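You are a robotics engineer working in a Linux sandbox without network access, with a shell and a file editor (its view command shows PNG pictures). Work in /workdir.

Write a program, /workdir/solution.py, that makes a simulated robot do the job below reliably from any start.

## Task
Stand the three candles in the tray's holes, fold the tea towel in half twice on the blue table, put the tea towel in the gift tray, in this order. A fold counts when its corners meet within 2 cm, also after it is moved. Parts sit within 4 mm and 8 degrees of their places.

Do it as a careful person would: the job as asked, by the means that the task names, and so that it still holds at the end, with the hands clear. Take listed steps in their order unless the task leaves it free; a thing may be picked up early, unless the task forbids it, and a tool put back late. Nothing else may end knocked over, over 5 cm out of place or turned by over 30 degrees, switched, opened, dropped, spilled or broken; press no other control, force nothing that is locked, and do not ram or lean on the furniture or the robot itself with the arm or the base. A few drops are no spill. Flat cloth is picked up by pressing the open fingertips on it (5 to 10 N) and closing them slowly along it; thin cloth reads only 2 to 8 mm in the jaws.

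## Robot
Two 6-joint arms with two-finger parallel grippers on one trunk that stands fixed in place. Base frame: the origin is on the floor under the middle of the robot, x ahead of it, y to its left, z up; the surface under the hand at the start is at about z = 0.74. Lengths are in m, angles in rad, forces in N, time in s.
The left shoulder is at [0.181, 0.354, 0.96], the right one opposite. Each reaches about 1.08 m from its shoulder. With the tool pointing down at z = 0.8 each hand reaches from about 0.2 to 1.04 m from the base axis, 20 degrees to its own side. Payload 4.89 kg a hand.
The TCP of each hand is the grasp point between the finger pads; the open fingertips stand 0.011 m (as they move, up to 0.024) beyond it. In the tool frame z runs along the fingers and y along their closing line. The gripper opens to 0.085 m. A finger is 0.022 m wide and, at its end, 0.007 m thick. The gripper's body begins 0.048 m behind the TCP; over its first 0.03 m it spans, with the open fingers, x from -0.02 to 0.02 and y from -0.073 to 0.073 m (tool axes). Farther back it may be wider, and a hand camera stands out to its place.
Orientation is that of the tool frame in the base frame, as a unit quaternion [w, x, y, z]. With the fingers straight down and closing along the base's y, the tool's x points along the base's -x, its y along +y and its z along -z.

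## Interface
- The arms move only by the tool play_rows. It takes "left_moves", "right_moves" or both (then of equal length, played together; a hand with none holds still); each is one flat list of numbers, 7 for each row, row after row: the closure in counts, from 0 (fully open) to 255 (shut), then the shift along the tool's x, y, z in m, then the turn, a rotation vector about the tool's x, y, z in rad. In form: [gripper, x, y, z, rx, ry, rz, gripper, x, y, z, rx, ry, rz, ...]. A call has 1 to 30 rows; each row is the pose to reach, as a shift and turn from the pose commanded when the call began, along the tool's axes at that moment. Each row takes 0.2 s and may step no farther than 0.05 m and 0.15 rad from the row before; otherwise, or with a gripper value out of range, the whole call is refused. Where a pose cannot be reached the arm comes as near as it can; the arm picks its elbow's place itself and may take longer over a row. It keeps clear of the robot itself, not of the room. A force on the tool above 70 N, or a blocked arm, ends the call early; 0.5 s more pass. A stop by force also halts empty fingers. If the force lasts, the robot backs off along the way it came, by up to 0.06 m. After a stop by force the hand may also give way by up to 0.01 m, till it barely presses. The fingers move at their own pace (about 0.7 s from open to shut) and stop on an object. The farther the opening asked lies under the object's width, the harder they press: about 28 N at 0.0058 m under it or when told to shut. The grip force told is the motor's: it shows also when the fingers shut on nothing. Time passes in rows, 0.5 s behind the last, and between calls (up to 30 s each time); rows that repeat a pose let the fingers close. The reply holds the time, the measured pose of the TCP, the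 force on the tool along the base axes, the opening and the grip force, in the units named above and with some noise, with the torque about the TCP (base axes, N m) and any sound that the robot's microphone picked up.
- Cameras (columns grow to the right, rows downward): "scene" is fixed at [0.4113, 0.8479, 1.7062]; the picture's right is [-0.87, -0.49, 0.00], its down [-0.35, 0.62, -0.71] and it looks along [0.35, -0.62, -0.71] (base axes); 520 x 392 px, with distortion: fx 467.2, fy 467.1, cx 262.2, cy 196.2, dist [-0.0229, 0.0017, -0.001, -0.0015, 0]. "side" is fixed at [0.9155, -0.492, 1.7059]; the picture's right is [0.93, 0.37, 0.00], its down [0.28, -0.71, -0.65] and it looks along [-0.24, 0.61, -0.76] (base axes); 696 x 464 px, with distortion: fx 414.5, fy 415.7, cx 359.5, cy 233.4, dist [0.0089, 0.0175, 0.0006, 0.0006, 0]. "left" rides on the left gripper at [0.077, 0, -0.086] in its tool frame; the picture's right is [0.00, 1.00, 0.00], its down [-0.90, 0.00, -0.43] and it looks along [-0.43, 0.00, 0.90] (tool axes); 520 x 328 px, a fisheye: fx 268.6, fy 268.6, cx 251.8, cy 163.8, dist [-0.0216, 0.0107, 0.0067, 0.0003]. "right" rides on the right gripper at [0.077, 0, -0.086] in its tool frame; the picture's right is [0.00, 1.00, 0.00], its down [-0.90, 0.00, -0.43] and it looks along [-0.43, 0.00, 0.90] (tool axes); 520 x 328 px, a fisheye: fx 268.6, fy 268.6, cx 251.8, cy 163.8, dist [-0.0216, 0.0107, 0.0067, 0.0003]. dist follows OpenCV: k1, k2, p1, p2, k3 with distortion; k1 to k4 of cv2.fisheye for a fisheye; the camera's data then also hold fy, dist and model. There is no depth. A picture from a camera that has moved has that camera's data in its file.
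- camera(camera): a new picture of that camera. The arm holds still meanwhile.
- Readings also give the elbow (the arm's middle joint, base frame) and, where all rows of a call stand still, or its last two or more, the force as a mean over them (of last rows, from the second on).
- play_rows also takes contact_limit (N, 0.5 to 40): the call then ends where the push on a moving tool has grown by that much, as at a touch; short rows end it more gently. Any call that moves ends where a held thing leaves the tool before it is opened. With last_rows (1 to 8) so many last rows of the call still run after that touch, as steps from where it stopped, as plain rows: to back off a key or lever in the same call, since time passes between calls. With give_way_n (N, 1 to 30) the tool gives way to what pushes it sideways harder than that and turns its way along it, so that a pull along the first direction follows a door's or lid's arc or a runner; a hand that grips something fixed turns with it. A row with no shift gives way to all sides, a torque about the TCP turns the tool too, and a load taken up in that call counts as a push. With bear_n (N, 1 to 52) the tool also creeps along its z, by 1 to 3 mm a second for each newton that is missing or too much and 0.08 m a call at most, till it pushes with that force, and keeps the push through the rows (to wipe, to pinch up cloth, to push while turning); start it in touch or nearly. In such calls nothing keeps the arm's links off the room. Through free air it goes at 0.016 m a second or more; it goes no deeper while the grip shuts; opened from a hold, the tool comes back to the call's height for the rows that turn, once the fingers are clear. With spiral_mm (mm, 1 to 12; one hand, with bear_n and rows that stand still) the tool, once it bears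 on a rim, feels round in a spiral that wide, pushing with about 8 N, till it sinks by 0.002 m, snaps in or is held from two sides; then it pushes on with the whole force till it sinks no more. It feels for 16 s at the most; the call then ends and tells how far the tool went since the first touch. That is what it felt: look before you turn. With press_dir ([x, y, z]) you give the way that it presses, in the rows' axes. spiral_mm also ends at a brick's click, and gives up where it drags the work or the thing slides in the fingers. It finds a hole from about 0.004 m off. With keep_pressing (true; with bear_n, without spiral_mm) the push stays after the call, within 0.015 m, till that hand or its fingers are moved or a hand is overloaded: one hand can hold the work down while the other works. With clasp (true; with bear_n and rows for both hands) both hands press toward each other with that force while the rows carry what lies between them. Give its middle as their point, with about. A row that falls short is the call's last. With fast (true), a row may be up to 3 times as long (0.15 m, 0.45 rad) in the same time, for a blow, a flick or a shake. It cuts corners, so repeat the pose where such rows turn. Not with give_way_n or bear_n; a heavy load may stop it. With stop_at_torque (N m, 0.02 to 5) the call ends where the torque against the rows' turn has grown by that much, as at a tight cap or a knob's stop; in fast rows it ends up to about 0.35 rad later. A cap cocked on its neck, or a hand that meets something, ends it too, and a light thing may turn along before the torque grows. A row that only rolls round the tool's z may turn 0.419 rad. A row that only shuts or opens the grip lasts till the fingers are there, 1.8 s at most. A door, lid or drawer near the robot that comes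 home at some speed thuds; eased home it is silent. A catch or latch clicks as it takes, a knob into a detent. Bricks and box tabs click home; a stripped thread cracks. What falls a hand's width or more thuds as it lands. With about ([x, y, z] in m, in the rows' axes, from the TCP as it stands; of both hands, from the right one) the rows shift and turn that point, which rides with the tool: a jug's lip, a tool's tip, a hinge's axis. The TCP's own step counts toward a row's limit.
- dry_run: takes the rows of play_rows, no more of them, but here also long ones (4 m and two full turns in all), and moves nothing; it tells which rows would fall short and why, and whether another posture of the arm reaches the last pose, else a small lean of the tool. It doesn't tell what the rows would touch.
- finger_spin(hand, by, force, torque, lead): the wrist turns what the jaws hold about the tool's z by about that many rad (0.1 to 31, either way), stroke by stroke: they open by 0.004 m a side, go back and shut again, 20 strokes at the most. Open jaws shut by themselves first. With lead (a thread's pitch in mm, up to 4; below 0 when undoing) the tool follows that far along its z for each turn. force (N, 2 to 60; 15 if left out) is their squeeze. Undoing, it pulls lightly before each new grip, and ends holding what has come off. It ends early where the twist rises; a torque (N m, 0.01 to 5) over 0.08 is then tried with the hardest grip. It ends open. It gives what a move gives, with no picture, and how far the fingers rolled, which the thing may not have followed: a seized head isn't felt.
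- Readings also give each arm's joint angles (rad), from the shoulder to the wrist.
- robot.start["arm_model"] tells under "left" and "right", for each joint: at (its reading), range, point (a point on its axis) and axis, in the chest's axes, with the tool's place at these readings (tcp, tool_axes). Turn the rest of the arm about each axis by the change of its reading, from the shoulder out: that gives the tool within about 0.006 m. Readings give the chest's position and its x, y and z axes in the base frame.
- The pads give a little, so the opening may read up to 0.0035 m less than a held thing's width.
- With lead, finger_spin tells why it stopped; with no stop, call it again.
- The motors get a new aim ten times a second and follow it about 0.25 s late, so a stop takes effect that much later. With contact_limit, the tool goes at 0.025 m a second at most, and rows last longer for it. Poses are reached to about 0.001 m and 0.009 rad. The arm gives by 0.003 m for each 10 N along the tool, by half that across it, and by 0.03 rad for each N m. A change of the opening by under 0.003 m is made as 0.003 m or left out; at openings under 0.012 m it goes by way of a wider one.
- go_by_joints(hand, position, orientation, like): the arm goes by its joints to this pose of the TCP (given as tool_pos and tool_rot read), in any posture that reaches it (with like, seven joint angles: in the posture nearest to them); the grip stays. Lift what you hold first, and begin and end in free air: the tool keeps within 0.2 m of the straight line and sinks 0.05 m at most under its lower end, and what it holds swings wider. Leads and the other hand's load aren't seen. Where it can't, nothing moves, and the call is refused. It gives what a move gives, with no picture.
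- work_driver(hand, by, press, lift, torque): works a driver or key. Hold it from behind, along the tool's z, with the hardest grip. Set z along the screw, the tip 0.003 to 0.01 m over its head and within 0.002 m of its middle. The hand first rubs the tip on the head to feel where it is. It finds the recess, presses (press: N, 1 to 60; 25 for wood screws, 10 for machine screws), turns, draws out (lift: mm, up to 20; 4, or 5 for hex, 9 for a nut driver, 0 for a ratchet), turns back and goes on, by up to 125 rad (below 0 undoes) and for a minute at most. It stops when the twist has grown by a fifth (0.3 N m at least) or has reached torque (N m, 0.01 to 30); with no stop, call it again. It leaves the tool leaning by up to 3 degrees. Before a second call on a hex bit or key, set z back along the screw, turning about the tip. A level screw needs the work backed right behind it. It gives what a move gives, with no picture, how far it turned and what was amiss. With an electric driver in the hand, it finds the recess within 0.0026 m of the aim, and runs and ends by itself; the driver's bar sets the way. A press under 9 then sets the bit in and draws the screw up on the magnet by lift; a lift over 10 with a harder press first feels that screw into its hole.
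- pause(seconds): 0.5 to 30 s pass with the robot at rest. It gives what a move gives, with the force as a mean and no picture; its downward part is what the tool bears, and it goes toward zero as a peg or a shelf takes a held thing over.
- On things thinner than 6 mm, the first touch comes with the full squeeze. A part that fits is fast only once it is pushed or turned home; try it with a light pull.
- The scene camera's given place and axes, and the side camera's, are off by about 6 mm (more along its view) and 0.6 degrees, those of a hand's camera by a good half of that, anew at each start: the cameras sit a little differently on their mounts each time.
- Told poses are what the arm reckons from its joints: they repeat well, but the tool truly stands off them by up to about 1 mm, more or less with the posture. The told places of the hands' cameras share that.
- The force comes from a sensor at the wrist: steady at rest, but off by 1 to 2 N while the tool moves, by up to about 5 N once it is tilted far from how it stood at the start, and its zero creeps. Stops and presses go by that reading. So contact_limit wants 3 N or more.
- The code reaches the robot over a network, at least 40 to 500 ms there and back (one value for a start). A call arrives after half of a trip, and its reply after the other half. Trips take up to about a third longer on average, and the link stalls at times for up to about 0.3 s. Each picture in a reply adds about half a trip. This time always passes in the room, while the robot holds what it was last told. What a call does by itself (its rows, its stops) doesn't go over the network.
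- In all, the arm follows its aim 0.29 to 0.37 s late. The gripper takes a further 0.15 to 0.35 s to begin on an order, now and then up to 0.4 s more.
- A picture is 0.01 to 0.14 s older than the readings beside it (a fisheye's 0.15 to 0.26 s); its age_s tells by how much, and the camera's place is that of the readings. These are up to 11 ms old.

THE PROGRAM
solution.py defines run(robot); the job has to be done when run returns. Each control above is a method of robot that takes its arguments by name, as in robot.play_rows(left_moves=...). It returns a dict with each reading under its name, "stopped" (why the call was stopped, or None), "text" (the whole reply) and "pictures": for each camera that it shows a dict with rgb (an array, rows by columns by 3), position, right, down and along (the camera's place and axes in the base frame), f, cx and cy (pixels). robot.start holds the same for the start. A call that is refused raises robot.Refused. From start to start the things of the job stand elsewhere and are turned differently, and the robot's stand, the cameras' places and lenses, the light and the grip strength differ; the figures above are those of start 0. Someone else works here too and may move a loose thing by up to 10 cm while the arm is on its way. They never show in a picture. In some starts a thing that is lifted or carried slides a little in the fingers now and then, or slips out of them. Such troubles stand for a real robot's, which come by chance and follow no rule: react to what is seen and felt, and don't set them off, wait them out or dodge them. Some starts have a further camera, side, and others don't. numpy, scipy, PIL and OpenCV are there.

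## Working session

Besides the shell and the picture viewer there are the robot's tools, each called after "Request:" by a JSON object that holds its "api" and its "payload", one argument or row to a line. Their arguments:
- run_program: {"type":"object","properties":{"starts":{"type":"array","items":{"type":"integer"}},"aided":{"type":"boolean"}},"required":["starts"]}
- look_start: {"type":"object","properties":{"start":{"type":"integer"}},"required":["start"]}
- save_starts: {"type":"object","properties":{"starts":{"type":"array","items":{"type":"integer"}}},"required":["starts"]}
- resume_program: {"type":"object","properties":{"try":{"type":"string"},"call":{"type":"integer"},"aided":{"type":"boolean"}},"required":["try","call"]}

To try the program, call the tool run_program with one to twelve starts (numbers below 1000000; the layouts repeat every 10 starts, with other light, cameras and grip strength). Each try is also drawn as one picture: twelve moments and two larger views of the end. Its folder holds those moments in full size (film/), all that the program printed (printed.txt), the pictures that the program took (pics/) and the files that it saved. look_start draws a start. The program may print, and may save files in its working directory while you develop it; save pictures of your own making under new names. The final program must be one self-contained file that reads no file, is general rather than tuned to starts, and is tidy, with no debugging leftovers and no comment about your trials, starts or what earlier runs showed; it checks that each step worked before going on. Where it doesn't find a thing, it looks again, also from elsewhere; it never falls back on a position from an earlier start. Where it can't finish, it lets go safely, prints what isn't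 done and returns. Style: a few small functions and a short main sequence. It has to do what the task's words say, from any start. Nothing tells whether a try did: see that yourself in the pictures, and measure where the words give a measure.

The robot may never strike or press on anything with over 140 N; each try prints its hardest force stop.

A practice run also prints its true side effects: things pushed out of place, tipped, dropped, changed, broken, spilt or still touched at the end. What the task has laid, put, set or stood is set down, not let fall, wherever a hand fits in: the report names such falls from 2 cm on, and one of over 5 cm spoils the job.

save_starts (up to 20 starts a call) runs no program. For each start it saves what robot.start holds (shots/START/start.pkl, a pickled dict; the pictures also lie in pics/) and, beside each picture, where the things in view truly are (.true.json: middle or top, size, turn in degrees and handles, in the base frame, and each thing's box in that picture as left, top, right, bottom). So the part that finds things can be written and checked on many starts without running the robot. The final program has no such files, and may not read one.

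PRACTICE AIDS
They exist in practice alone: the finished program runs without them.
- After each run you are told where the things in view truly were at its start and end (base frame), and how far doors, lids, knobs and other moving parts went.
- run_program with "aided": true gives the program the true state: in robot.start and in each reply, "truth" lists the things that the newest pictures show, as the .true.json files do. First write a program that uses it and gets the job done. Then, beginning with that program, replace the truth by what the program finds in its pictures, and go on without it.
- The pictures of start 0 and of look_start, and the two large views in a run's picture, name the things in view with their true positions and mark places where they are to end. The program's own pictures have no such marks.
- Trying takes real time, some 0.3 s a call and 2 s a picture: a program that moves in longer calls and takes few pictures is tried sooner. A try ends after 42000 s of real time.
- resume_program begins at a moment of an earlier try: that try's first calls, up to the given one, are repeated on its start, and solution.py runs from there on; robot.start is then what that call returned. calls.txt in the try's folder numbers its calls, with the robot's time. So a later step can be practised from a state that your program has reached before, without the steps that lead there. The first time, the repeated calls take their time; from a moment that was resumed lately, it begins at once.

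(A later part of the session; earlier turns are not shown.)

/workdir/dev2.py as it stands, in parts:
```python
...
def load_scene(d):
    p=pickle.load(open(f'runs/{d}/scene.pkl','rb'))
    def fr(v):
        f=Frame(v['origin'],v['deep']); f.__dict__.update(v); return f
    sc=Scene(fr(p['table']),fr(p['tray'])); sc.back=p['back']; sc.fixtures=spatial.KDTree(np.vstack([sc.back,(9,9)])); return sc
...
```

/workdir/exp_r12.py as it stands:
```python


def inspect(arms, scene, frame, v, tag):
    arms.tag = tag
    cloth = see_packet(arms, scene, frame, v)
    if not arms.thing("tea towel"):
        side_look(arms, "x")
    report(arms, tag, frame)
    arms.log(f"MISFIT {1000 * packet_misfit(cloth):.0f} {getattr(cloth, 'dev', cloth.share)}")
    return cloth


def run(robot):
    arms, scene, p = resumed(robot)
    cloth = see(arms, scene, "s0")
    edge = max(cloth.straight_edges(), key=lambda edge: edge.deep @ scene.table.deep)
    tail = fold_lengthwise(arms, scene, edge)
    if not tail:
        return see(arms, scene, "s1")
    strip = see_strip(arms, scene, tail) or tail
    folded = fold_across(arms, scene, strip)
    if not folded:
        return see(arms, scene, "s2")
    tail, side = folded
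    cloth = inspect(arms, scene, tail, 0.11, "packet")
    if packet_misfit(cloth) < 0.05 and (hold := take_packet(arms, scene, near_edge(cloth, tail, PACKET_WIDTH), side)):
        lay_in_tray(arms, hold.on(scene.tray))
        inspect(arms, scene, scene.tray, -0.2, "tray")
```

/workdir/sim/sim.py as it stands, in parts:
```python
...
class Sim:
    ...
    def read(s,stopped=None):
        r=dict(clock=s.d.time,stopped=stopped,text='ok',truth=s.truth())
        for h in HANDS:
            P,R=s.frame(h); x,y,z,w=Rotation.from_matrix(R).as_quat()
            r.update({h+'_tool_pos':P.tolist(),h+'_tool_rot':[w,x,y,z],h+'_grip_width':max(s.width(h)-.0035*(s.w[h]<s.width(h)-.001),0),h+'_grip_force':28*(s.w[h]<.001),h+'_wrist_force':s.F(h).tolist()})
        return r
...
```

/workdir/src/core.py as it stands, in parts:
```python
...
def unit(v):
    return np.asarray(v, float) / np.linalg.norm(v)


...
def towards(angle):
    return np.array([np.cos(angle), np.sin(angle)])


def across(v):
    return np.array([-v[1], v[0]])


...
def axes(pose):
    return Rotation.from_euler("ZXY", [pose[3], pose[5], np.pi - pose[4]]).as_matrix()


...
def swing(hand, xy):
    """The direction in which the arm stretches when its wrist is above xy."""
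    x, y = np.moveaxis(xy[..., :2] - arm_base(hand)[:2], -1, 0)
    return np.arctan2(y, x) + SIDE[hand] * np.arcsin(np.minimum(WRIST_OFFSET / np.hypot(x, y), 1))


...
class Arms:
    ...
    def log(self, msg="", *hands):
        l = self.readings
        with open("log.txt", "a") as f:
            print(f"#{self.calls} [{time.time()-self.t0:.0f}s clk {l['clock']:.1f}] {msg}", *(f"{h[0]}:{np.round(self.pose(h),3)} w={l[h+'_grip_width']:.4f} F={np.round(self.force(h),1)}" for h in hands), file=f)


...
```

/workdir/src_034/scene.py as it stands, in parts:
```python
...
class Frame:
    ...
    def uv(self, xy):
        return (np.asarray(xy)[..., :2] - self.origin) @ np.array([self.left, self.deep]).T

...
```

```bash
cd /workdir; python3 - <<'EOF'
import glob,re,numpy as np
n=0
for f in sorted(glob.glob('runs/*/log.txt')):
    H=[]
    for l in open(f):
        if ' holes [' in l:
            v=re.findall(r'array\(\[\s*([-\d.]+)\s*,\s*([-\d.]+)\s*\]\)',l)
            if len(v)==3: H.append((l.split()[0],np.array(v[1],float)))
    if len(H)>2:
        n+=1
        d=[(b[0],np.round(b[1]-a[1],3).tolist()) for a,b in zip(H,H[1:]) if np.linalg.norm(b[1]-a[1])>0.02]
        if d: print(f,d)
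print(n)
EOF
grep -h "leant\|blocked" runs/*/log.txt | cut -c1-420 | tail; grep -l "leant\|blocked" runs/*/log.txt; grep -n "#21[89]\|#220" runs/035_start140/log.txt | cut -c1-700
```

```text
runs/008_start30/log.txt [('#30', [0.054, -0.223])]
runs/011_start64/log.txt [('#41', [0.061, -0.133])]
runs/035_start144/log.txt [('#20', [0.108, -0.205])]
100
#64 [596s clk 137.9] SHORT 0.189 the right wrist leant on something, up to 7 N | stops so far: 1 r:[ 0.557 -0.47   1.04  -0.098  0.     0.   ] w=0.0847 F=[-0.1  0.   0.3]
#68 [620s clk 144.6] SHORT 0.554 the right wrist leant on something, up to 39 N | hardest press of base, trunk or arm so far: 38 N | stops so far: 2 | stopped in row 2 (right hand): the arm was blocked (forearm on the other arm); the commanded pose is now the measured one l:[ 0.504 -0.428  1.329 -0.724  1.045 -0.355] w=0.0425 F=[-1.5  6.7  9.3]
#73 [641s clk 153.0] SHORT 0.048 the right forearm leant on something, up to 11 N | hardest press of base, trunk or arm so far: 38 N | stops so far: 2 l:[ 0.503 -0.429  1.342 -0.734  1.019 -0.344] w=0.0000 F=[-0.7  0.3  0.9]
#94 [899s clk 194.7] SHORT 0.858 the right forearm leant on something, up to 4 N | hardest press of base, trunk or arm so far: 38 N | stops so far: 2 l:[ 0.495 -0.446  1.348 -0.791  1.123 -0.371] w=0.0048 F=[-1.2 -1.6  4.4]
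#170 [2577s clk 358.7] SHORT 0.061 the right forearm leant on something, up to 8 N | hardest press of base, trunk or arm so far: 38 N | stops so far: 3, the hardest at 90 N l:[ 0.399 -0.471  1.157  0.644 -0.114 -0.622] w=0.0392 F=[-2.9  0.2 -7.7]
#171 [2580s clk 359.7] SHORT 0.532 the right forearm leant on something, up to 8 N | hardest press of base, trunk or arm so far: 38 N | stops so far: 3, the hardest at 90 N l:[ 0.399 -0.471  1.157  0.644 -0.114 -0.622] w=0.0392 F=[-2.9  0.3 -7.9]
#172 [2584s clk 360.9] SHORT 0.534 the right forearm leant on something, up to 11 N | hardest press of base, trunk or arm so far: 38 N | stops so far: 4, the hardest at 90 N | stopped in row 2 (left hand): the arm was blocked (arm near the other arm); the commanded pose is now the measured one l:[ 0.397 -0.472  1.158  0.629 -0.092 -0.621] w=0.0847 F=[-3.4 -5.  -7.6]
#172 [2584s clk 360.9] SHORT 0.178 the right forearm leant on something, up to 11 N | hardest press of base, trunk or arm so far: 38 N | stops so far: 4, the hardest at 90 N | stopped in row 2 (left hand): the arm was blocked (arm near the other arm); the commanded pose is now the measured one r:[ 0.554 -0.474  1.05  -0.132  0.006 -0.004] w=0.0851 F=[-0.2 -0.3  0. ]
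#220 [3743s clk 509.1] SHORT 0.062 the right forearm leant on something, up to 34 N | hardest press of base, trunk or arm so far: 33 N | stops so far: 1 | stopped in row 3 (right hand): the arm was blocked (forearm on something outside); the commanded pose is now the measured one l:[ 0.83   0.19   0.778 -1.525  0.301  0.904] w=0.0158 F=[0.8 2.3 0.7]
#220 [3743s clk 509.1] SHORT 0.060 the right forearm leant on something, up to 34 N | hardest press of base, trunk or arm so far: 33 N | stops so far: 1 | stopped in row 3 (right hand): the arm was blocked (forearm on something outside); the commanded pose is now the measured one r:[ 0.838  0.05   0.784  1.616  0.299 -0.912] w=0.0166 F=[0.5 1.  0.9]
runs/008_start31/log.txt
runs/008_start32/log.txt
runs/008_start34/log.txt
runs/008_start35/log.txt
runs/009_start41/log.txt
runs/010_start51/log.txt
runs/035_start140/log.txt
103:#218 [3711s clk 506.0] placed l:[ 0.839  0.19   0.777 -1.525  0.301  0.904] w=0.0025 F=[0.7 2.8 0.6] r:[ 0.847  0.051  0.784  1.61   0.306 -0.906] w=0.0029 F=[ 0.3  1.  -0.3]
104:#220 [3743s clk 509.1] SHORT 0.062 the right forearm leant on something, up to 34 N | hardest press of base, trunk or arm so far: 33 N | stops so far: 1 | stopped in row 3 (right hand): the arm was blocked (forearm on something outside); the commanded pose is now the measured one l:[ 0.83   0.19   0.778 -1.525  0.301  0.904] w=0.0158 F=[0.8 2.3 0.7]
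105:#220 [3743s clk 509.1] SHORT 0.060 the right forearm leant on something, up to 34 N | hardest press of base, trunk or arm so far: 33 N | stops so far: 1 | stopped in row 3 (right hand): the arm was blocked (forearm on something outside); the commanded pose is now the measured one r:[ 0.838  0.05   0.784  1.616  0.299 -0.912] w=0.0166 F=[0.5 1.  0.9]
```

View /workdir/runs/035_start140/film.png

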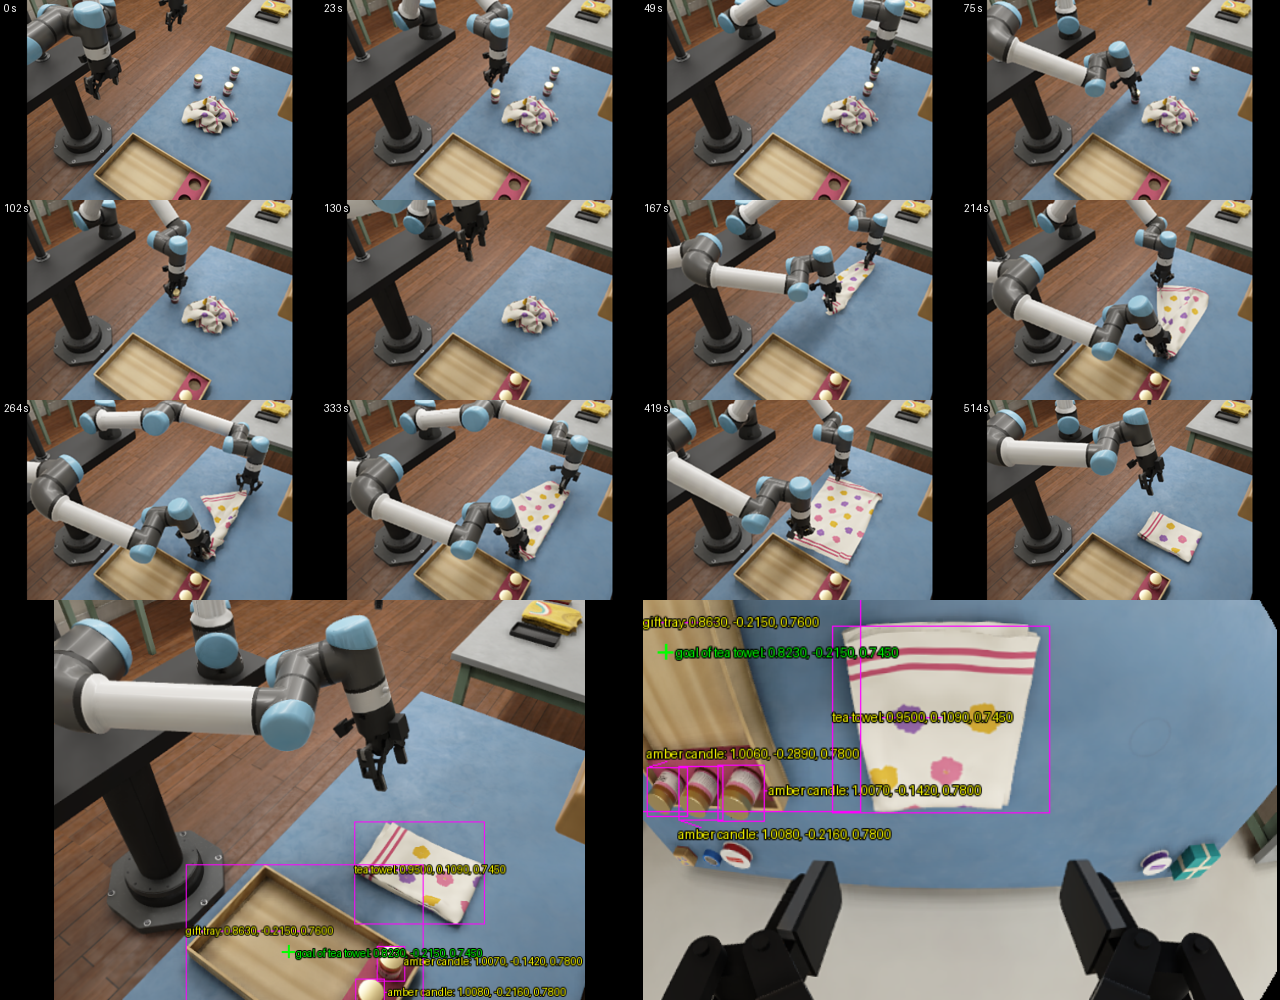

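```bash
cd /workdir; cat t10.py; python3 - <<'EOF'
exec(open('dev2.py').read())
def fe(hand,pose):
    pose=np.array(pose); tool=axes(pose); wrist=pose[:3]-0.242*tool[:,2]
    normal=np.append(across(towards(swing(hand,wrist))),0); link=np.cross(tool[:,2],normal)
    return wrist, wrist-0.1*unit(link), normal
for d,p in (('140',[0.847,0.051,0.777,1.61,0.306,-0.906]),('142',[0.802,-0.066,0.777,1.563,0.31,-0.902]),('148',[0.847,0.007,0.777,1.63,0.307,-0.895]),('146',[0.791,-0.034,0.777,1.569,0.3,-0.9]),('147',[0.845,-0.069,0.777,1.558,0.295,-0.899]),('140',[0.774,-0.027,0.772,1.587,0.01,-0.896]),('140',[0.618,0.037,0.767,1.581,0.301,-0.895])):
    sc=load_scene('035_start'+d); w,f,n=fe('right',p); e=f+0.134*n; e2=f-0.134*n
    print(d,'wrist',w,'forearm end',f,'table uv',sc.table.uv(f),'joint',sc.table.uv(e),sc.table.uv(e2),'tray uv',sc.tray.uv(e),sc.tray.uv(e2))
EOF
python3 t10.py 's[0-9]+$' 9 035_start140 035_start145 035_start146 035_start150
```

```text
exec(open('dev2.py').read())
# usage: tagregex cols starts...
ims=[]; cols=int(sys.argv[2])
for d in sys.argv[3:]:
    row=[]
    for t,c,tc,sc in maps(d,sys.argv[1])[:cols]:
        im=np.ascontiguousarray(np.clip(c.rgb,0,255).astype(np.uint8))
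        if tc is not None:
            for k,p in enumerate(tc):
                q=np.unravel_index(np.linalg.norm(c.grid-p[:2],axis=-1).argmin(),c.mask.shape); cv2.circle(im,(int(q[1]),int(q[0])),5,[(255,0,0),(0,160,0),(0,0,255),(0,0,0)][k],2)
        r,q=np.argwhere(c.mask).mean(axis=0).astype(int); im=np.pad(im,((200,200),(200,200),(0,0)))
        im=cv2.resize(im[r+200-115:r+200+105,q+200-165:q+200+165][::-1,::-1],None,fx=0.72,fy=0.72,interpolation=cv2.INTER_AREA)
        row.append(label(im,f"{d[9:]} {t} {c.share:.2f}"))
    ims+=row+[row[0]*0]*(cols-len(row))
grid(ims,cols)
140 wrist [ 0.6684 -0.029   0.9194] forearm end [ 0.6138 -0.0511  0.8385] table uv [-0.1699 -0.0146] joint [-0.0454 -0.0642] [-0.2943  0.035 ] tray uv [ 0.2934 -0.4412] [ 0.0444 -0.342 ]
142 wrist [ 0.6206 -0.1384  0.9199] forearm end [ 0.5631 -0.1531  0.8394] table uv [-0.1281 -0.0219] joint [ 0.0017 -0.0551] [-0.2579  0.0113] tray uv [ 0.3417 -0.4271] [ 0.0821 -0.3607]
148 wrist [ 0.6717 -0.0767  0.9213] forearm end [ 0.6148 -0.0955  0.8412] table uv [-0.1705 -0.0152] joint [-0.0432 -0.0573] [-0.2977  0.0268] tray uv [ 0.3016 -0.4313] [ 0.0463 -0.3499]
146 wrist [ 0.6098 -0.1052  0.9207] forearm end [ 0.5531 -0.1232  0.8403] table uv [-0.0048 -0.0271] joint [ 0.1226 -0.0689] [-0.1321  0.0146] tray uv [ 0.4656 -0.4459] [ 0.211  -0.3624]
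147 wrist [ 0.6629 -0.137   0.9211] forearm end [ 0.6047 -0.151   0.841 ] table uv [-0.0808 -0.0245] joint [ 0.0493 -0.0564] [-0.2109  0.0075] tray uv [ 0.3847 -0.434 ] [ 0.1254 -0.3664]
140 wrist [ 0.5851 -0.0325  0.9232] forearm end [ 0.5255 -0.0598  0.8477] table uv [-0.1781 -0.103 ] joint [-0.0559 -0.1581] [-0.3002 -0.048 ] tray uv [ 0.2828 -0.5351] [ 0.0385 -0.425 ]
140 wrist [ 0.4384 -0.0366  0.9116] forearm end [ 0.3868 -0.0676  0.8317] table uv [-0.1851 -0.2417] joint [-0.0698 -0.31  ] [-0.3004 -0.1734] tray uv [ 0.2689 -0.687 ] [ 0.0384 -0.5504]
```

View /workdir/pics/m.png

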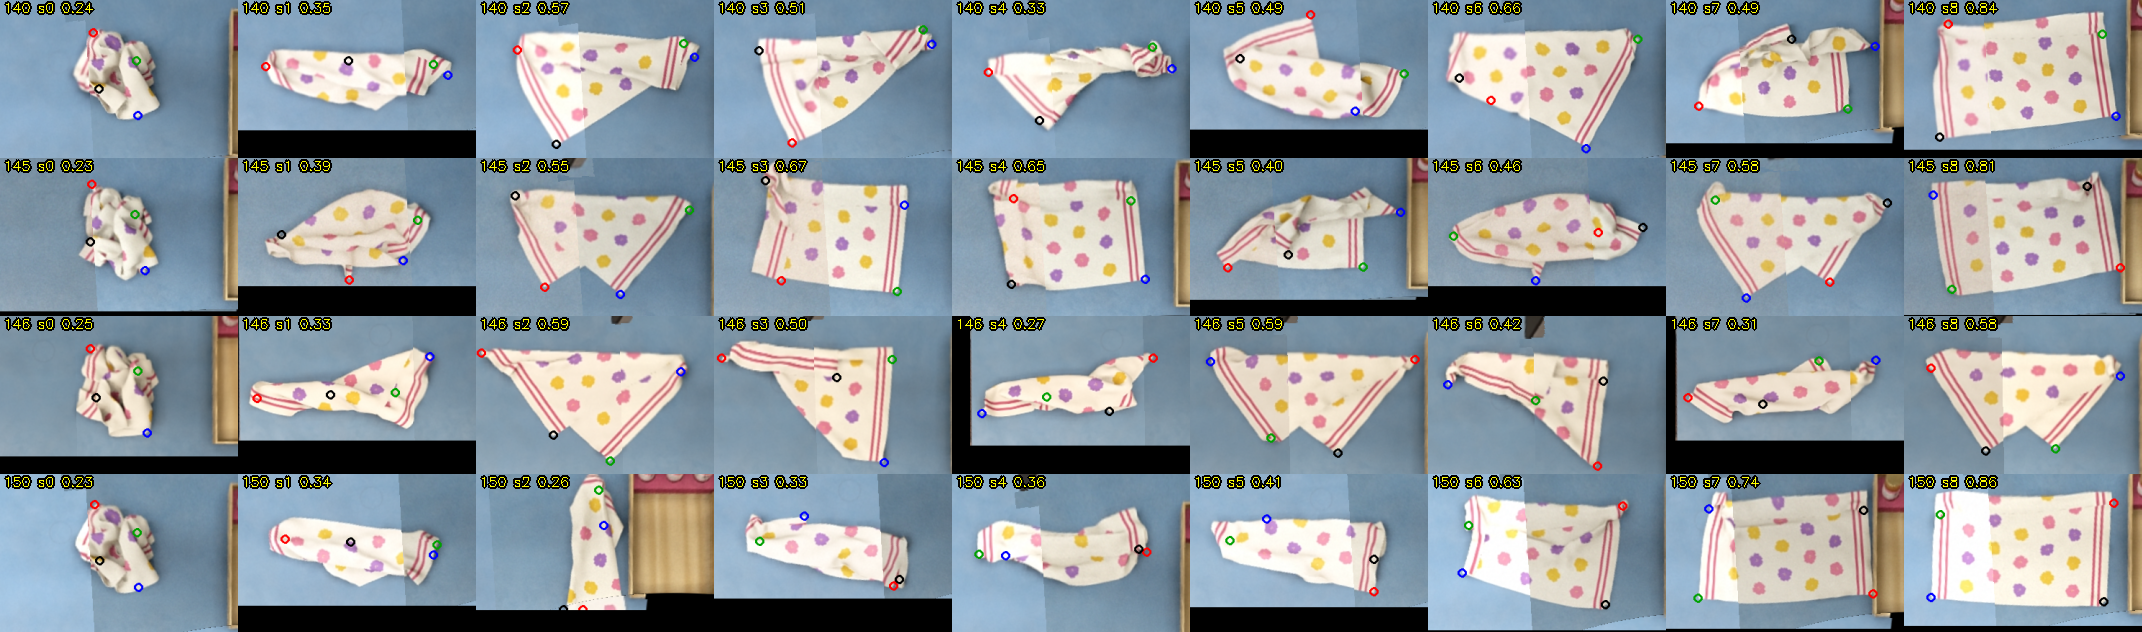

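```bash
cd /workdir; cat > t50.py <<'EOF'
import glob,re,ast,numpy as np,sys
rows=[]
for f in sorted(glob.glob('runs/03[05]_*/log.txt')):
    L=open(f).read().split('\n'); st=None; cur=None
    for l in L:
        m=re.search(r'== (s\d+): (\[\[.*?\]\]) open ([\d.]+)',l)
        if m:
            C=np.array(ast.literal_eval(m[2]))
            if cur and 'grips' in cur:
                cur['next']=C; cur['nopen']=float(m[3]); rows.append(cur)
            cur=dict(run=f[5:17],tag=m[1],C=C,open=float(m[3]))
        if cur is None: continue
        m=re.search(r'chosen (E?)(.*)',l)
        if m: cur['E']=m[1]; cur['grips']=m[2].split()
        m=re.search(r'taut ([\d.]+) (\w+) .*?w=([\d.]+).*?w=([\d.]+)',l)
        if m: cur['taut']=float(m[1]); cur['w']=(float(m[3]),float(m[4]))
out=[]
for r in rows:
    if not r['E']: continue
    ids=[int(g[1]) for g in r['grips']]; oth=[k for k in range(4) if k not in ids]
    d=np.linalg.norm(r['next'][oth[0],:2]-r['next'][oth[1],:2]); h=np.linalg.norm(r['next'][ids[0],:2]-r['next'][ids[1],:2])
    out.append((r.get('taut',0),f"{r['run'][9:]} {r['tag']} open {r['open']:.2f} {' '.join(r['grips']):26s} taut {r.get('taut',0):.3f} w {r.get('w')} -> open {r['nopen']:.2f} trail {d:.0f} held {h:.0f} {'OK' if d>476 and r['nopen']>0.7 else ''}"))
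for t,s in sorted(out): print(s)
EOF
python3 t50.py; sed -n '/^def folding_way/,/^$/p;/^def set_down/,/^$/p;/^def lay_half/,/^$/p' src_034/fold.py; grep -n "WAY\|bite\|BITE" src_034/fold.py exp_r12.py | head -20
```

```text
145 s4 open 0.64 L3:0.46/52 R2:0.98/2       taut 0.297 w (0.0025, 0.0031) -> open 0.39 trail 376 held 334 
129 s7 open 0.61 L3:0.28/47 R2:0.99/2       taut 0.316 w (0.004, 0.0032) -> open 0.71 trail 371 held 297 
145 s3 open 0.65 L0:0.53/33 R1:0.88/2       taut 0.326 w (0.0043, 0.0031) -> open 0.64 trail 371 held 327 
129 s10 open 0.69 L0:0.55/4 R1:0.97/4        taut 0.328 w (0.0024, 0.0032) -> open 0.75 trail 389 held 351 
150 s6 open 0.62 L2:0.74/4 R3:0.45/61       taut 0.329 w (0.0057, 0.0021) -> open 0.76 trail 487 held 430 OK
129 s9 open 0.73 L3:0.30/21 R2:0.98/4       taut 0.337 w (0.0036, 0.0032) -> open 0.69 trail 355 held 347 
122 s2 open 0.47 l1:0.30/62 R0:0.97/2       taut 0.346 w (0.0044, 0.0027) -> open 0.70 trail 400 held 363 
125 s3 open 0.68 L0:0.70/61 r1:0.44/11      taut 0.351 w (0.004, 0.0028) -> open 0.67 trail 409 held 324 
130 s4 open 0.75 L3:0.98/4 R2:0.23/46       taut 0.352 w (0.003, 0.0022) -> open 0.84 trail 459 held 448 
145 s2 open 0.52 l3:0.50/11 R2:0.97/2       taut 0.356 w (0.0059, 0.0028) -> open 0.65 trail 322 held 392 
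123 s6 open 0.65 L2:0.93/3 r3:0.46/70       taut 0.358 w (0.0032, 0.0035) -> open 0.63 trail 331 held 411 
125 s2 open 0.52 l3:0.52/23 R2:0.99/2       taut 0.365 w (0.004, 0.0116) -> open 0.68 trail 348 held 401 
140 s6 open 0.64 L3:0.50/35 R2:0.98/6       taut 0.365 w (0.0032, 0.013) -> open 0.48 trail 415 held 232 
140 s7 open 0.48 l0:0.30/2 R1:0.75/6        taut 0.365 w (0.0101, 0.0029) -> open 0.82 trail 495 held 429 OK
125 s4 open 0.67 l3:0.60/18 R2:0.88/3       taut 0.366 w (0.0036, 0.0032) -> open 0.66 trail 465 held 384 
149 s3 open 0.73 L0:0.55/1 R1:0.88/2        taut 0.367 w (0.0027, 0.0127) -> open 0.33 trail 360 held 260 
123 s5 open 0.52 L1:0.93/2 r0:0.56/30       taut 0.371 w (0.0025, 0.0065) -> open 0.65 trail 345 held 391 
142 s4 open 0.80 L3:0.98/1 R2:0.56/17       taut 0.374 w (0.0027, 0.0027) -> open 0.84 trail 487 held 479 OK
129 s3 open 0.69 l0:0.30/73 R1:0.77/2       taut 0.376 w (0.0036, 0.0024) -> open 0.77 trail 477 held 343 OK
122 s3 open 0.70 L2:0.53/14 R3:0.79/1       taut 0.381 w (0.0031, 0.0031) -> open 0.77 trail 461 held 358 
122 s4 open 0.77 L1:0.48/67 R0:0.90/2       taut 0.381 w (0.0024, 0.0024) -> open 0.43 trail 427 held 249 
128 s2 open 0.52 L3:0.95/3 r2:0.50/14       taut 0.384 w (0.0029, 0.0035) -> open 0.74 trail 485 held 401 OK
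146 s8 open 0.57 L3:0.87/3 r2:0.33/5        taut 0.385 w (0.0037, 0.0124) -> open 0.88 trail 492 held 463 OK
122 s13 open 0.49 l2:0.13/51 R3:0.84/3       taut 0.388 w (0.0088, 0.0037) -> open 0.62 trail 366 held 402 
129 s13 open 0.51 l3:0.39/32 R2:0.76/4       taut 0.391 w (0.0032, 0.0028) -> open 0.73 trail 479 held 389 OK
124 s11 open 0.46 L0:0.90/2 r2:0.49/18       taut 0.392 w (0.0032, 0.0032) -> open 0.52 trail 479 held 397 
129 s2 open 0.58 l3:0.36/48 R2:0.94/2       taut 0.392 w (0.0028, 0.0028) -> open 0.69 trail 346 held 406 
146 s5 open 0.58 l2:0.34/58 R3:0.78/4       taut 0.394 w (0.0053, 0.0028) -> open 0.40 trail 251 held 432 
142 s3 open 0.75 L0:0.82/3 R1:0.54/28       taut 0.395 w (0.0027, 0.002) -> open 0.80 trail 418 held 448 
144 s2 open 0.54 L3:0.76/2 r1:0.47/39       taut 0.395 w (0.0036, 0.0065) -> open 0.47 trail 414 held 430 
121 s3 open 0.86 L0:0.60/73 R1:0.78/4       taut 0.400 w (0.0029, 0.0088) -> open 0.75 trail 463 held 489 
145 s7 open 0.55 L2:0.98/3 r3:0.49/3        taut 0.402 w (0.0028, 0.0031) -> open 0.81 trail 471 held 428 
141 s3 open 0.80 L0:0.98/1 R1:0.42/56       taut 0.403 w (0.0028, 0.0024) -> open 0.82 trail 480 held 442 OK
149 s2 open 0.54 l3:0.52/38 R2:0.96/1       taut 0.403 w (0.0041, 0.0024) -> open 0.73 trail 391 held 438 
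123 s2 open 0.58 l0:0.53/7 R1:0.83/4        taut 0.405 w (0.0032, 0.0027) -> open 0.47 trail 245 held 459 
123 s9 open 0.52 l1:0.40/23 R0:0.98/1       taut 0.406 w (0.004, 0.0025) -> open 0.75 trail 486 held 476 OK
147 s4 open 0.55 l0:0.53/9 R1:0.85/2        taut 0.406 w (0.0028, 0.0028) -> open 0.83 trail 488 held 465 OK
141 s6 open 0.66 L3:0.94/1 r2:0.24/71       taut 0.408 w (0.0028, 0.0024) -> open 0.67 trail 475 held 439 
120 s3 open 0.82 L0:0.99/2 R1:0.40/44       taut 0.412 w (0.0032, 0.0028) -> open 0.84 trail 491 held 488 OK
129 s8 open 0.71 L0:0.82/51 R1:0.88/3       taut 0.412 w (0.002, 0.0028) -> open 0.73 trail 345 held 353 
131 s5 open 0.86 L3:0.92/3 R2:0.48/55       taut 0.412 w (0.0022, 0.0022) -> open 0.43 trail 491 held 360 
130 s3 open 0.83 L0:0.93/5 r1:0.38/17       taut 0.414 w (0.003, 0.0022) -> open 0.75 trail 393 held 472 
121 s8 open 0.60 L0:0.96/4 r1:0.30/24       taut 0.415 w (0.0029, 0.0029) -> open 0.59 trail 392 held 432 
124 s12 open 0.52 L3:1.00/1 r2:0.44/76       taut 0.417 w (0.0104, 0.0036) -> open 0.70 trail 416 held 448 
148 s2 open 0.57 L3:0.89/2 r2:0.56/6        taut 0.417 w (0.0029, 0.0029) -> open 0.83 trail 486 held 468 OK
121 s4 open 0.75 l3:0.37/6 R2:0.87/35       taut 0.418 w (0.0032, 0.0128) -> open 0.71 trail 485 held 476 OK
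126 s14 open 0.54 L3:0.94/5 r2:0.51/12       taut 0.418 w (0.0032, 0.0029) -> open 0.89 trail 484 held 485 OK
127 s7 open 0.63 L1:0.78/6 r0:0.42/99       taut 0.418 w (0.0036, 0.0036) -> open 0.66 trail 490 held 451 
130 s2 open 0.57 L3:0.94/1 r2:0.60/16       taut 0.418 w (0.003, 0.003) -> open 0.83 trail 479 held 468 OK
131 s2 open 0.53 l3:0.46/9 R2:0.95/4        taut 0.418 w (0.003, 0.0022) -> open 0.82 trail 494 held 443 OK
141 s7 open 0.67 L0:0.90/33 R1:0.47/48      taut 0.418 w (0.0116, 0.0024) -> open 0.71 trail 482 held 466 OK
151 s2 open 0.56 l3:0.53/25 R2:0.92/6       taut 0.418 w (0.0042, 0.0027) -> open 0.81 trail 494 held 449 OK
122 s7 open 0.53 L0:0.97/4 r1:0.50/1        taut 0.419 w (0.0024, 0.0027) -> open 0.82 trail 488 held 460 OK
141 s2 open 0.59 l3:0.52/4 R2:0.95/2        taut 0.419 w (0.0028, 0.0024) -> open 0.80 trail 483 held 455 OK
120 s2 open 0.47 L3:0.94/3 r2:0.34/31       taut 0.420 w (0.0024, 0.0032) -> open 0.82 trail 480 held 458 OK
148 s3 open 0.83 L0:0.96/1 r1:0.53/11       taut 0.420 w (0.0041, 0.0024) -> open 0.82 trail 489 held 481 OK
147 s8 open 0.64 L0:0.97/3 r1:0.36/4        taut 0.421 w (0.0028, 0.004) -> open 0.84 trail 492 held 474 OK
121 s11 open 0.55 l3:0.42/34 R2:0.84/5       taut 0.422 w (0.0029, 0.0024) -> open 0.77 trail 473 held 439 
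129 s14 open 0.73 L0:0.97/3 r1:0.46/2        taut 0.422 w (0.0024, 0.0032) -> open 0.74 trail 457 held 459 
125 s7 open 0.56 L3:0.80/6 r2:0.52/3        taut 0.423 w (0.0032, 0.0036) -> open 0.42 trail 264 held 476 
142 s2 open 0.59 L3:0.96/3 r2:0.54/19       taut 0.423 w (0.0027, 0.0036) -> open 0.75 trail 427 held 480 
146 s2 open 0.58 l0:0.60/4 R1:0.87/5        taut 0.426 w (0.0037, 0.0025) -> open 0.49 trail 270 held 474 
131 s13 open 0.81 L2:0.84/20 r3:0.51/5       taut 0.428 w (0.003, 0.0033) -> open 0.65 trail 470 held 452 
121 s2 open 0.59 l3:0.50/7 R2:0.89/2        taut 0.429 w (0.0032, 0.0029) -> open 0.86 trail 495 held 455 OK
131 s12 open 0.72 L1:0.96/3 r0:0.48/6        taut 0.430 w (0.003, 0.0022) -> open 0.81 trail 481 held 486 OK
131 s15 open 0.59 L2:0.98/53 r3:0.50/36      taut 0.430 w (0.003, 0.0037) -> open 0.59 trail 453 held 467 
126 s7 open 0.50 L2:0.82/3 r3:0.35/16       taut 0.431 w (0.0032, 0.0044) -> open 0.32 trail 467 held 461 
121 s12 open 0.77 L0:0.92/3 r1:0.53/16       taut 0.433 w (0.0029, 0.0032) -> open 0.62 trail 430 held 408 
143 s4 open 0.52 L3:0.93/4 r2:0.52/3        taut 0.434 w (0.0049, 0.0032) -> open 0.43 trail 427 held 476 
150 s7 open 0.76 L1:1.00/4 R0:0.72/24       taut 0.434 w (0.0036, 0.0027) -> open 0.86 trail 480 held 481 OK
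124 s7 open 0.51 L1:0.75/8 r0:0.80/2        taut 0.435 w (0.0029, 0.0023) -> open 0.84 trail 482 held 484 OK
130 s5 open 0.84 L0:0.91/4 R1:0.71/17       taut 0.436 w (0.003, 0.003) -> open 0.84 trail 493 held 487 OK
131 s14 open 0.65 L1:0.87/20 r0:0.51/26      taut 0.436 w (0.0022, 0.0041) -> open 0.59 trail 474 held 446 
121 s5 open 0.71 L0:0.97/2 r1:0.48/18       taut 0.439 w (0.0029, 0.0029) -> open 0.66 trail 483 held 450 
140 s2 open 0.55 L3:0.96/2 r2:0.58/34       taut 0.440 w (0.0029, 0.0122) -> open 0.49 trail 481 held 478 
142 s5 open 0.84 L0:0.97/1 R1:0.73/19       taut 0.449 w (0.0027, 0.0027) -> open 0.86 trail 493 held 484 OK
123 s10 open 0.75 L2:0.84/6 R3:0.91/3        taut 0.458 w (0.0032, 0.0032) -> open 0.83 trail 494 held 486 OK
127 s11 open 0.69 L2:0.90/2 R3:0.95/3        taut 0.466 w (0.0027, 0.0033) -> open 0.84 trail 483 held 477 OK
128 s3 open 0.74 L0:0.82/3 R1:0.86/3        taut 0.466 w (0.0024, 0.0029) -> open 0.90 trail 491 held 494 OK
149 s6 open 0.45 L1:0.74/3 R0:0.89/2        taut 0.466 w (0.0035, 0.0027) -> open 0.76 trail 496 held 479 OK
124 s3 open 0.55 L0:0.96/2 r1:0.87/4        taut 0.468 w (0.0029, 0.0023) -> open 0.85 trail 495 held 486 OK
140 s3 open 0.49 L0:0.97/4 r2:0.54/12       taut 0.468 w (0.0029, 0.0047) -> open 0.30 trail 374 held 511 
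120 s6 open 0.79 L3:0.98/2 R2:0.99/1        taut 0.469 w (0.0028, 0.0028) -> open 0.84 trail 490 held 492 OK
129 s4 open 0.77 L3:0.77/5 R2:0.93/4        taut 0.469 w (0.0028, 0.01) -> open 0.33 trail 300 held 236 
120 s5 open 0.64 L0:1.00/21 R1:0.93/20      taut 0.470 w (0.0024, 0.0024) -> open 0.79 trail 492 held 414 OK
126 s5 open 0.62 L1:0.98/4 R0:0.96/3        taut 0.471 w (0.0032, 0.0032) -> open 0.83 trail 488 held 485 OK
122 s9 open 0.50 L3:0.95/4 R2:0.91/2        taut 0.473 w (0.0122, 0.0136) -> open 0.84 trail 486 held 492 OK
126 s2 open 0.50 L0:0.74/5 R1:0.84/4        taut 0.473 w (0.0029, 0.0029) -> open 0.40 trail 246 held 487 
147 s6 open 0.51 L3:0.87/168 R2:0.92/164    taut 0.473 w (0.0032, 0.004) -> open 0.48 trail 491 held 495 
147 s7 open 0.48 L0:0.91/5 R1:0.75/6        taut 0.474 w (0.0108, 0.0036) -> open 0.64 trail 492 held 482 
127 s13 open 0.65 L1:0.97/123 R0:0.94/118    taut 0.475 w (0.0111, 0.0123) -> open 0.77 trail 484 held 480 OK
148 s5 open 0.52 L3:0.80/163 R2:0.96/176    taut 0.476 w (0.0115, 0.0115) -> open 0.63 trail 489 held 494 
127 s10 open 0.65 L1:1.00/122 R0:0.97/124    taut 0.478 w (0.0123, 0.0045) -> open 0.69 trail 492 held 486 
127 s8 open 0.66 L2:0.94/2 R3:0.74/2        taut 0.479 w (0.0033, 0.0027) -> open 0.84 trail 490 held 486 OK
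131 s4 open 0.53 L0:0.99/4 R1:0.98/5        taut 0.481 w (0.003, 0.0107) -> open 0.86 trail 488 held 487 OK
143 s2 open 0.55 L3:0.90/4 R2:0.74/4        taut 0.481 w (0.0032, 0.0029) -> open 0.88 trail 491 held 484 OK
124 s2 open 0.57 L3:0.93/4 R2:0.94/82       taut 0.522 w (0.0032, 0.0096) -> open 0.55 trail 490 held 474 
125 s6 open 0.46 L0:0.72/7 R2:0.96/4        taut 0.557 w (0.0116, 0.0036) -> open 0.56 trail 235 held 582 
def folding_way(length):
    """Up till the cloth hangs; then out over the table's edge till more than half of it lies, and back above its tail."""
    free, tail = length - 0.017, TAIL * length
    far = 0.835 * free + 0.013
    return [[(-0.012, 0.05, 0.9), (-0.04, 0.6 * free, 0.6), (-0.08, free, 0.4)],
            [(-0.06, 0.7 * free, 0.6), (0.45 * free, 0.62 * free, 0.9), (far, 0.55 * free, 0.9), (far, 0.37 * free, 0.9),
             (tail + 0.38 * length, 0.33 * free, 0.8), (tail + 0.075, 0.08, 0.5)]]

src_034/fold.py:11:UP_WAY = [(0, 0.03, 0.9), (0.09, 0.2, 0.9), (0.09, 0.31, 0.7)]
src_034/fold.py:12:DOWN_WAY = [(-0.3, 0.31, 0.5), (-0.41, 0.31, 0.5), (-0.41, 0.225, 0.5), (-0.3, 0.19, 0.3), (-0.2, 0.11, 0.1), (-0.12, 0.04, 0),
src_034/fold.py:14:OFF_WAY = [(-0.085, 0.03, -0.05), (-0.085, 0.1, 0)]
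src_034/fold.py:189:    place, bite = tail or guess, OVERHANG + NIP[0] + setback
src_034/fold.py:190:    place.follow(arms, [(bite + 0.015, 0.04, 0.9), (bite, rest, 0.9)], 0.12)
src_034/fold.py:193:    place.follow(arms, [(bite - 0.04, rest + 0.002, 0.9), (bite - 0.05, 0.06, 0.8)], 0.1)
src_034/fold.py:275:    brink.follow(arms, UP_WAY, 0.15)
src_034/fold.py:281:    hold.follow(arms, DOWN_WAY, 0.15)
src_034/fold.py:285:    hold.follow(arms, OFF_WAY, 0.1)
```

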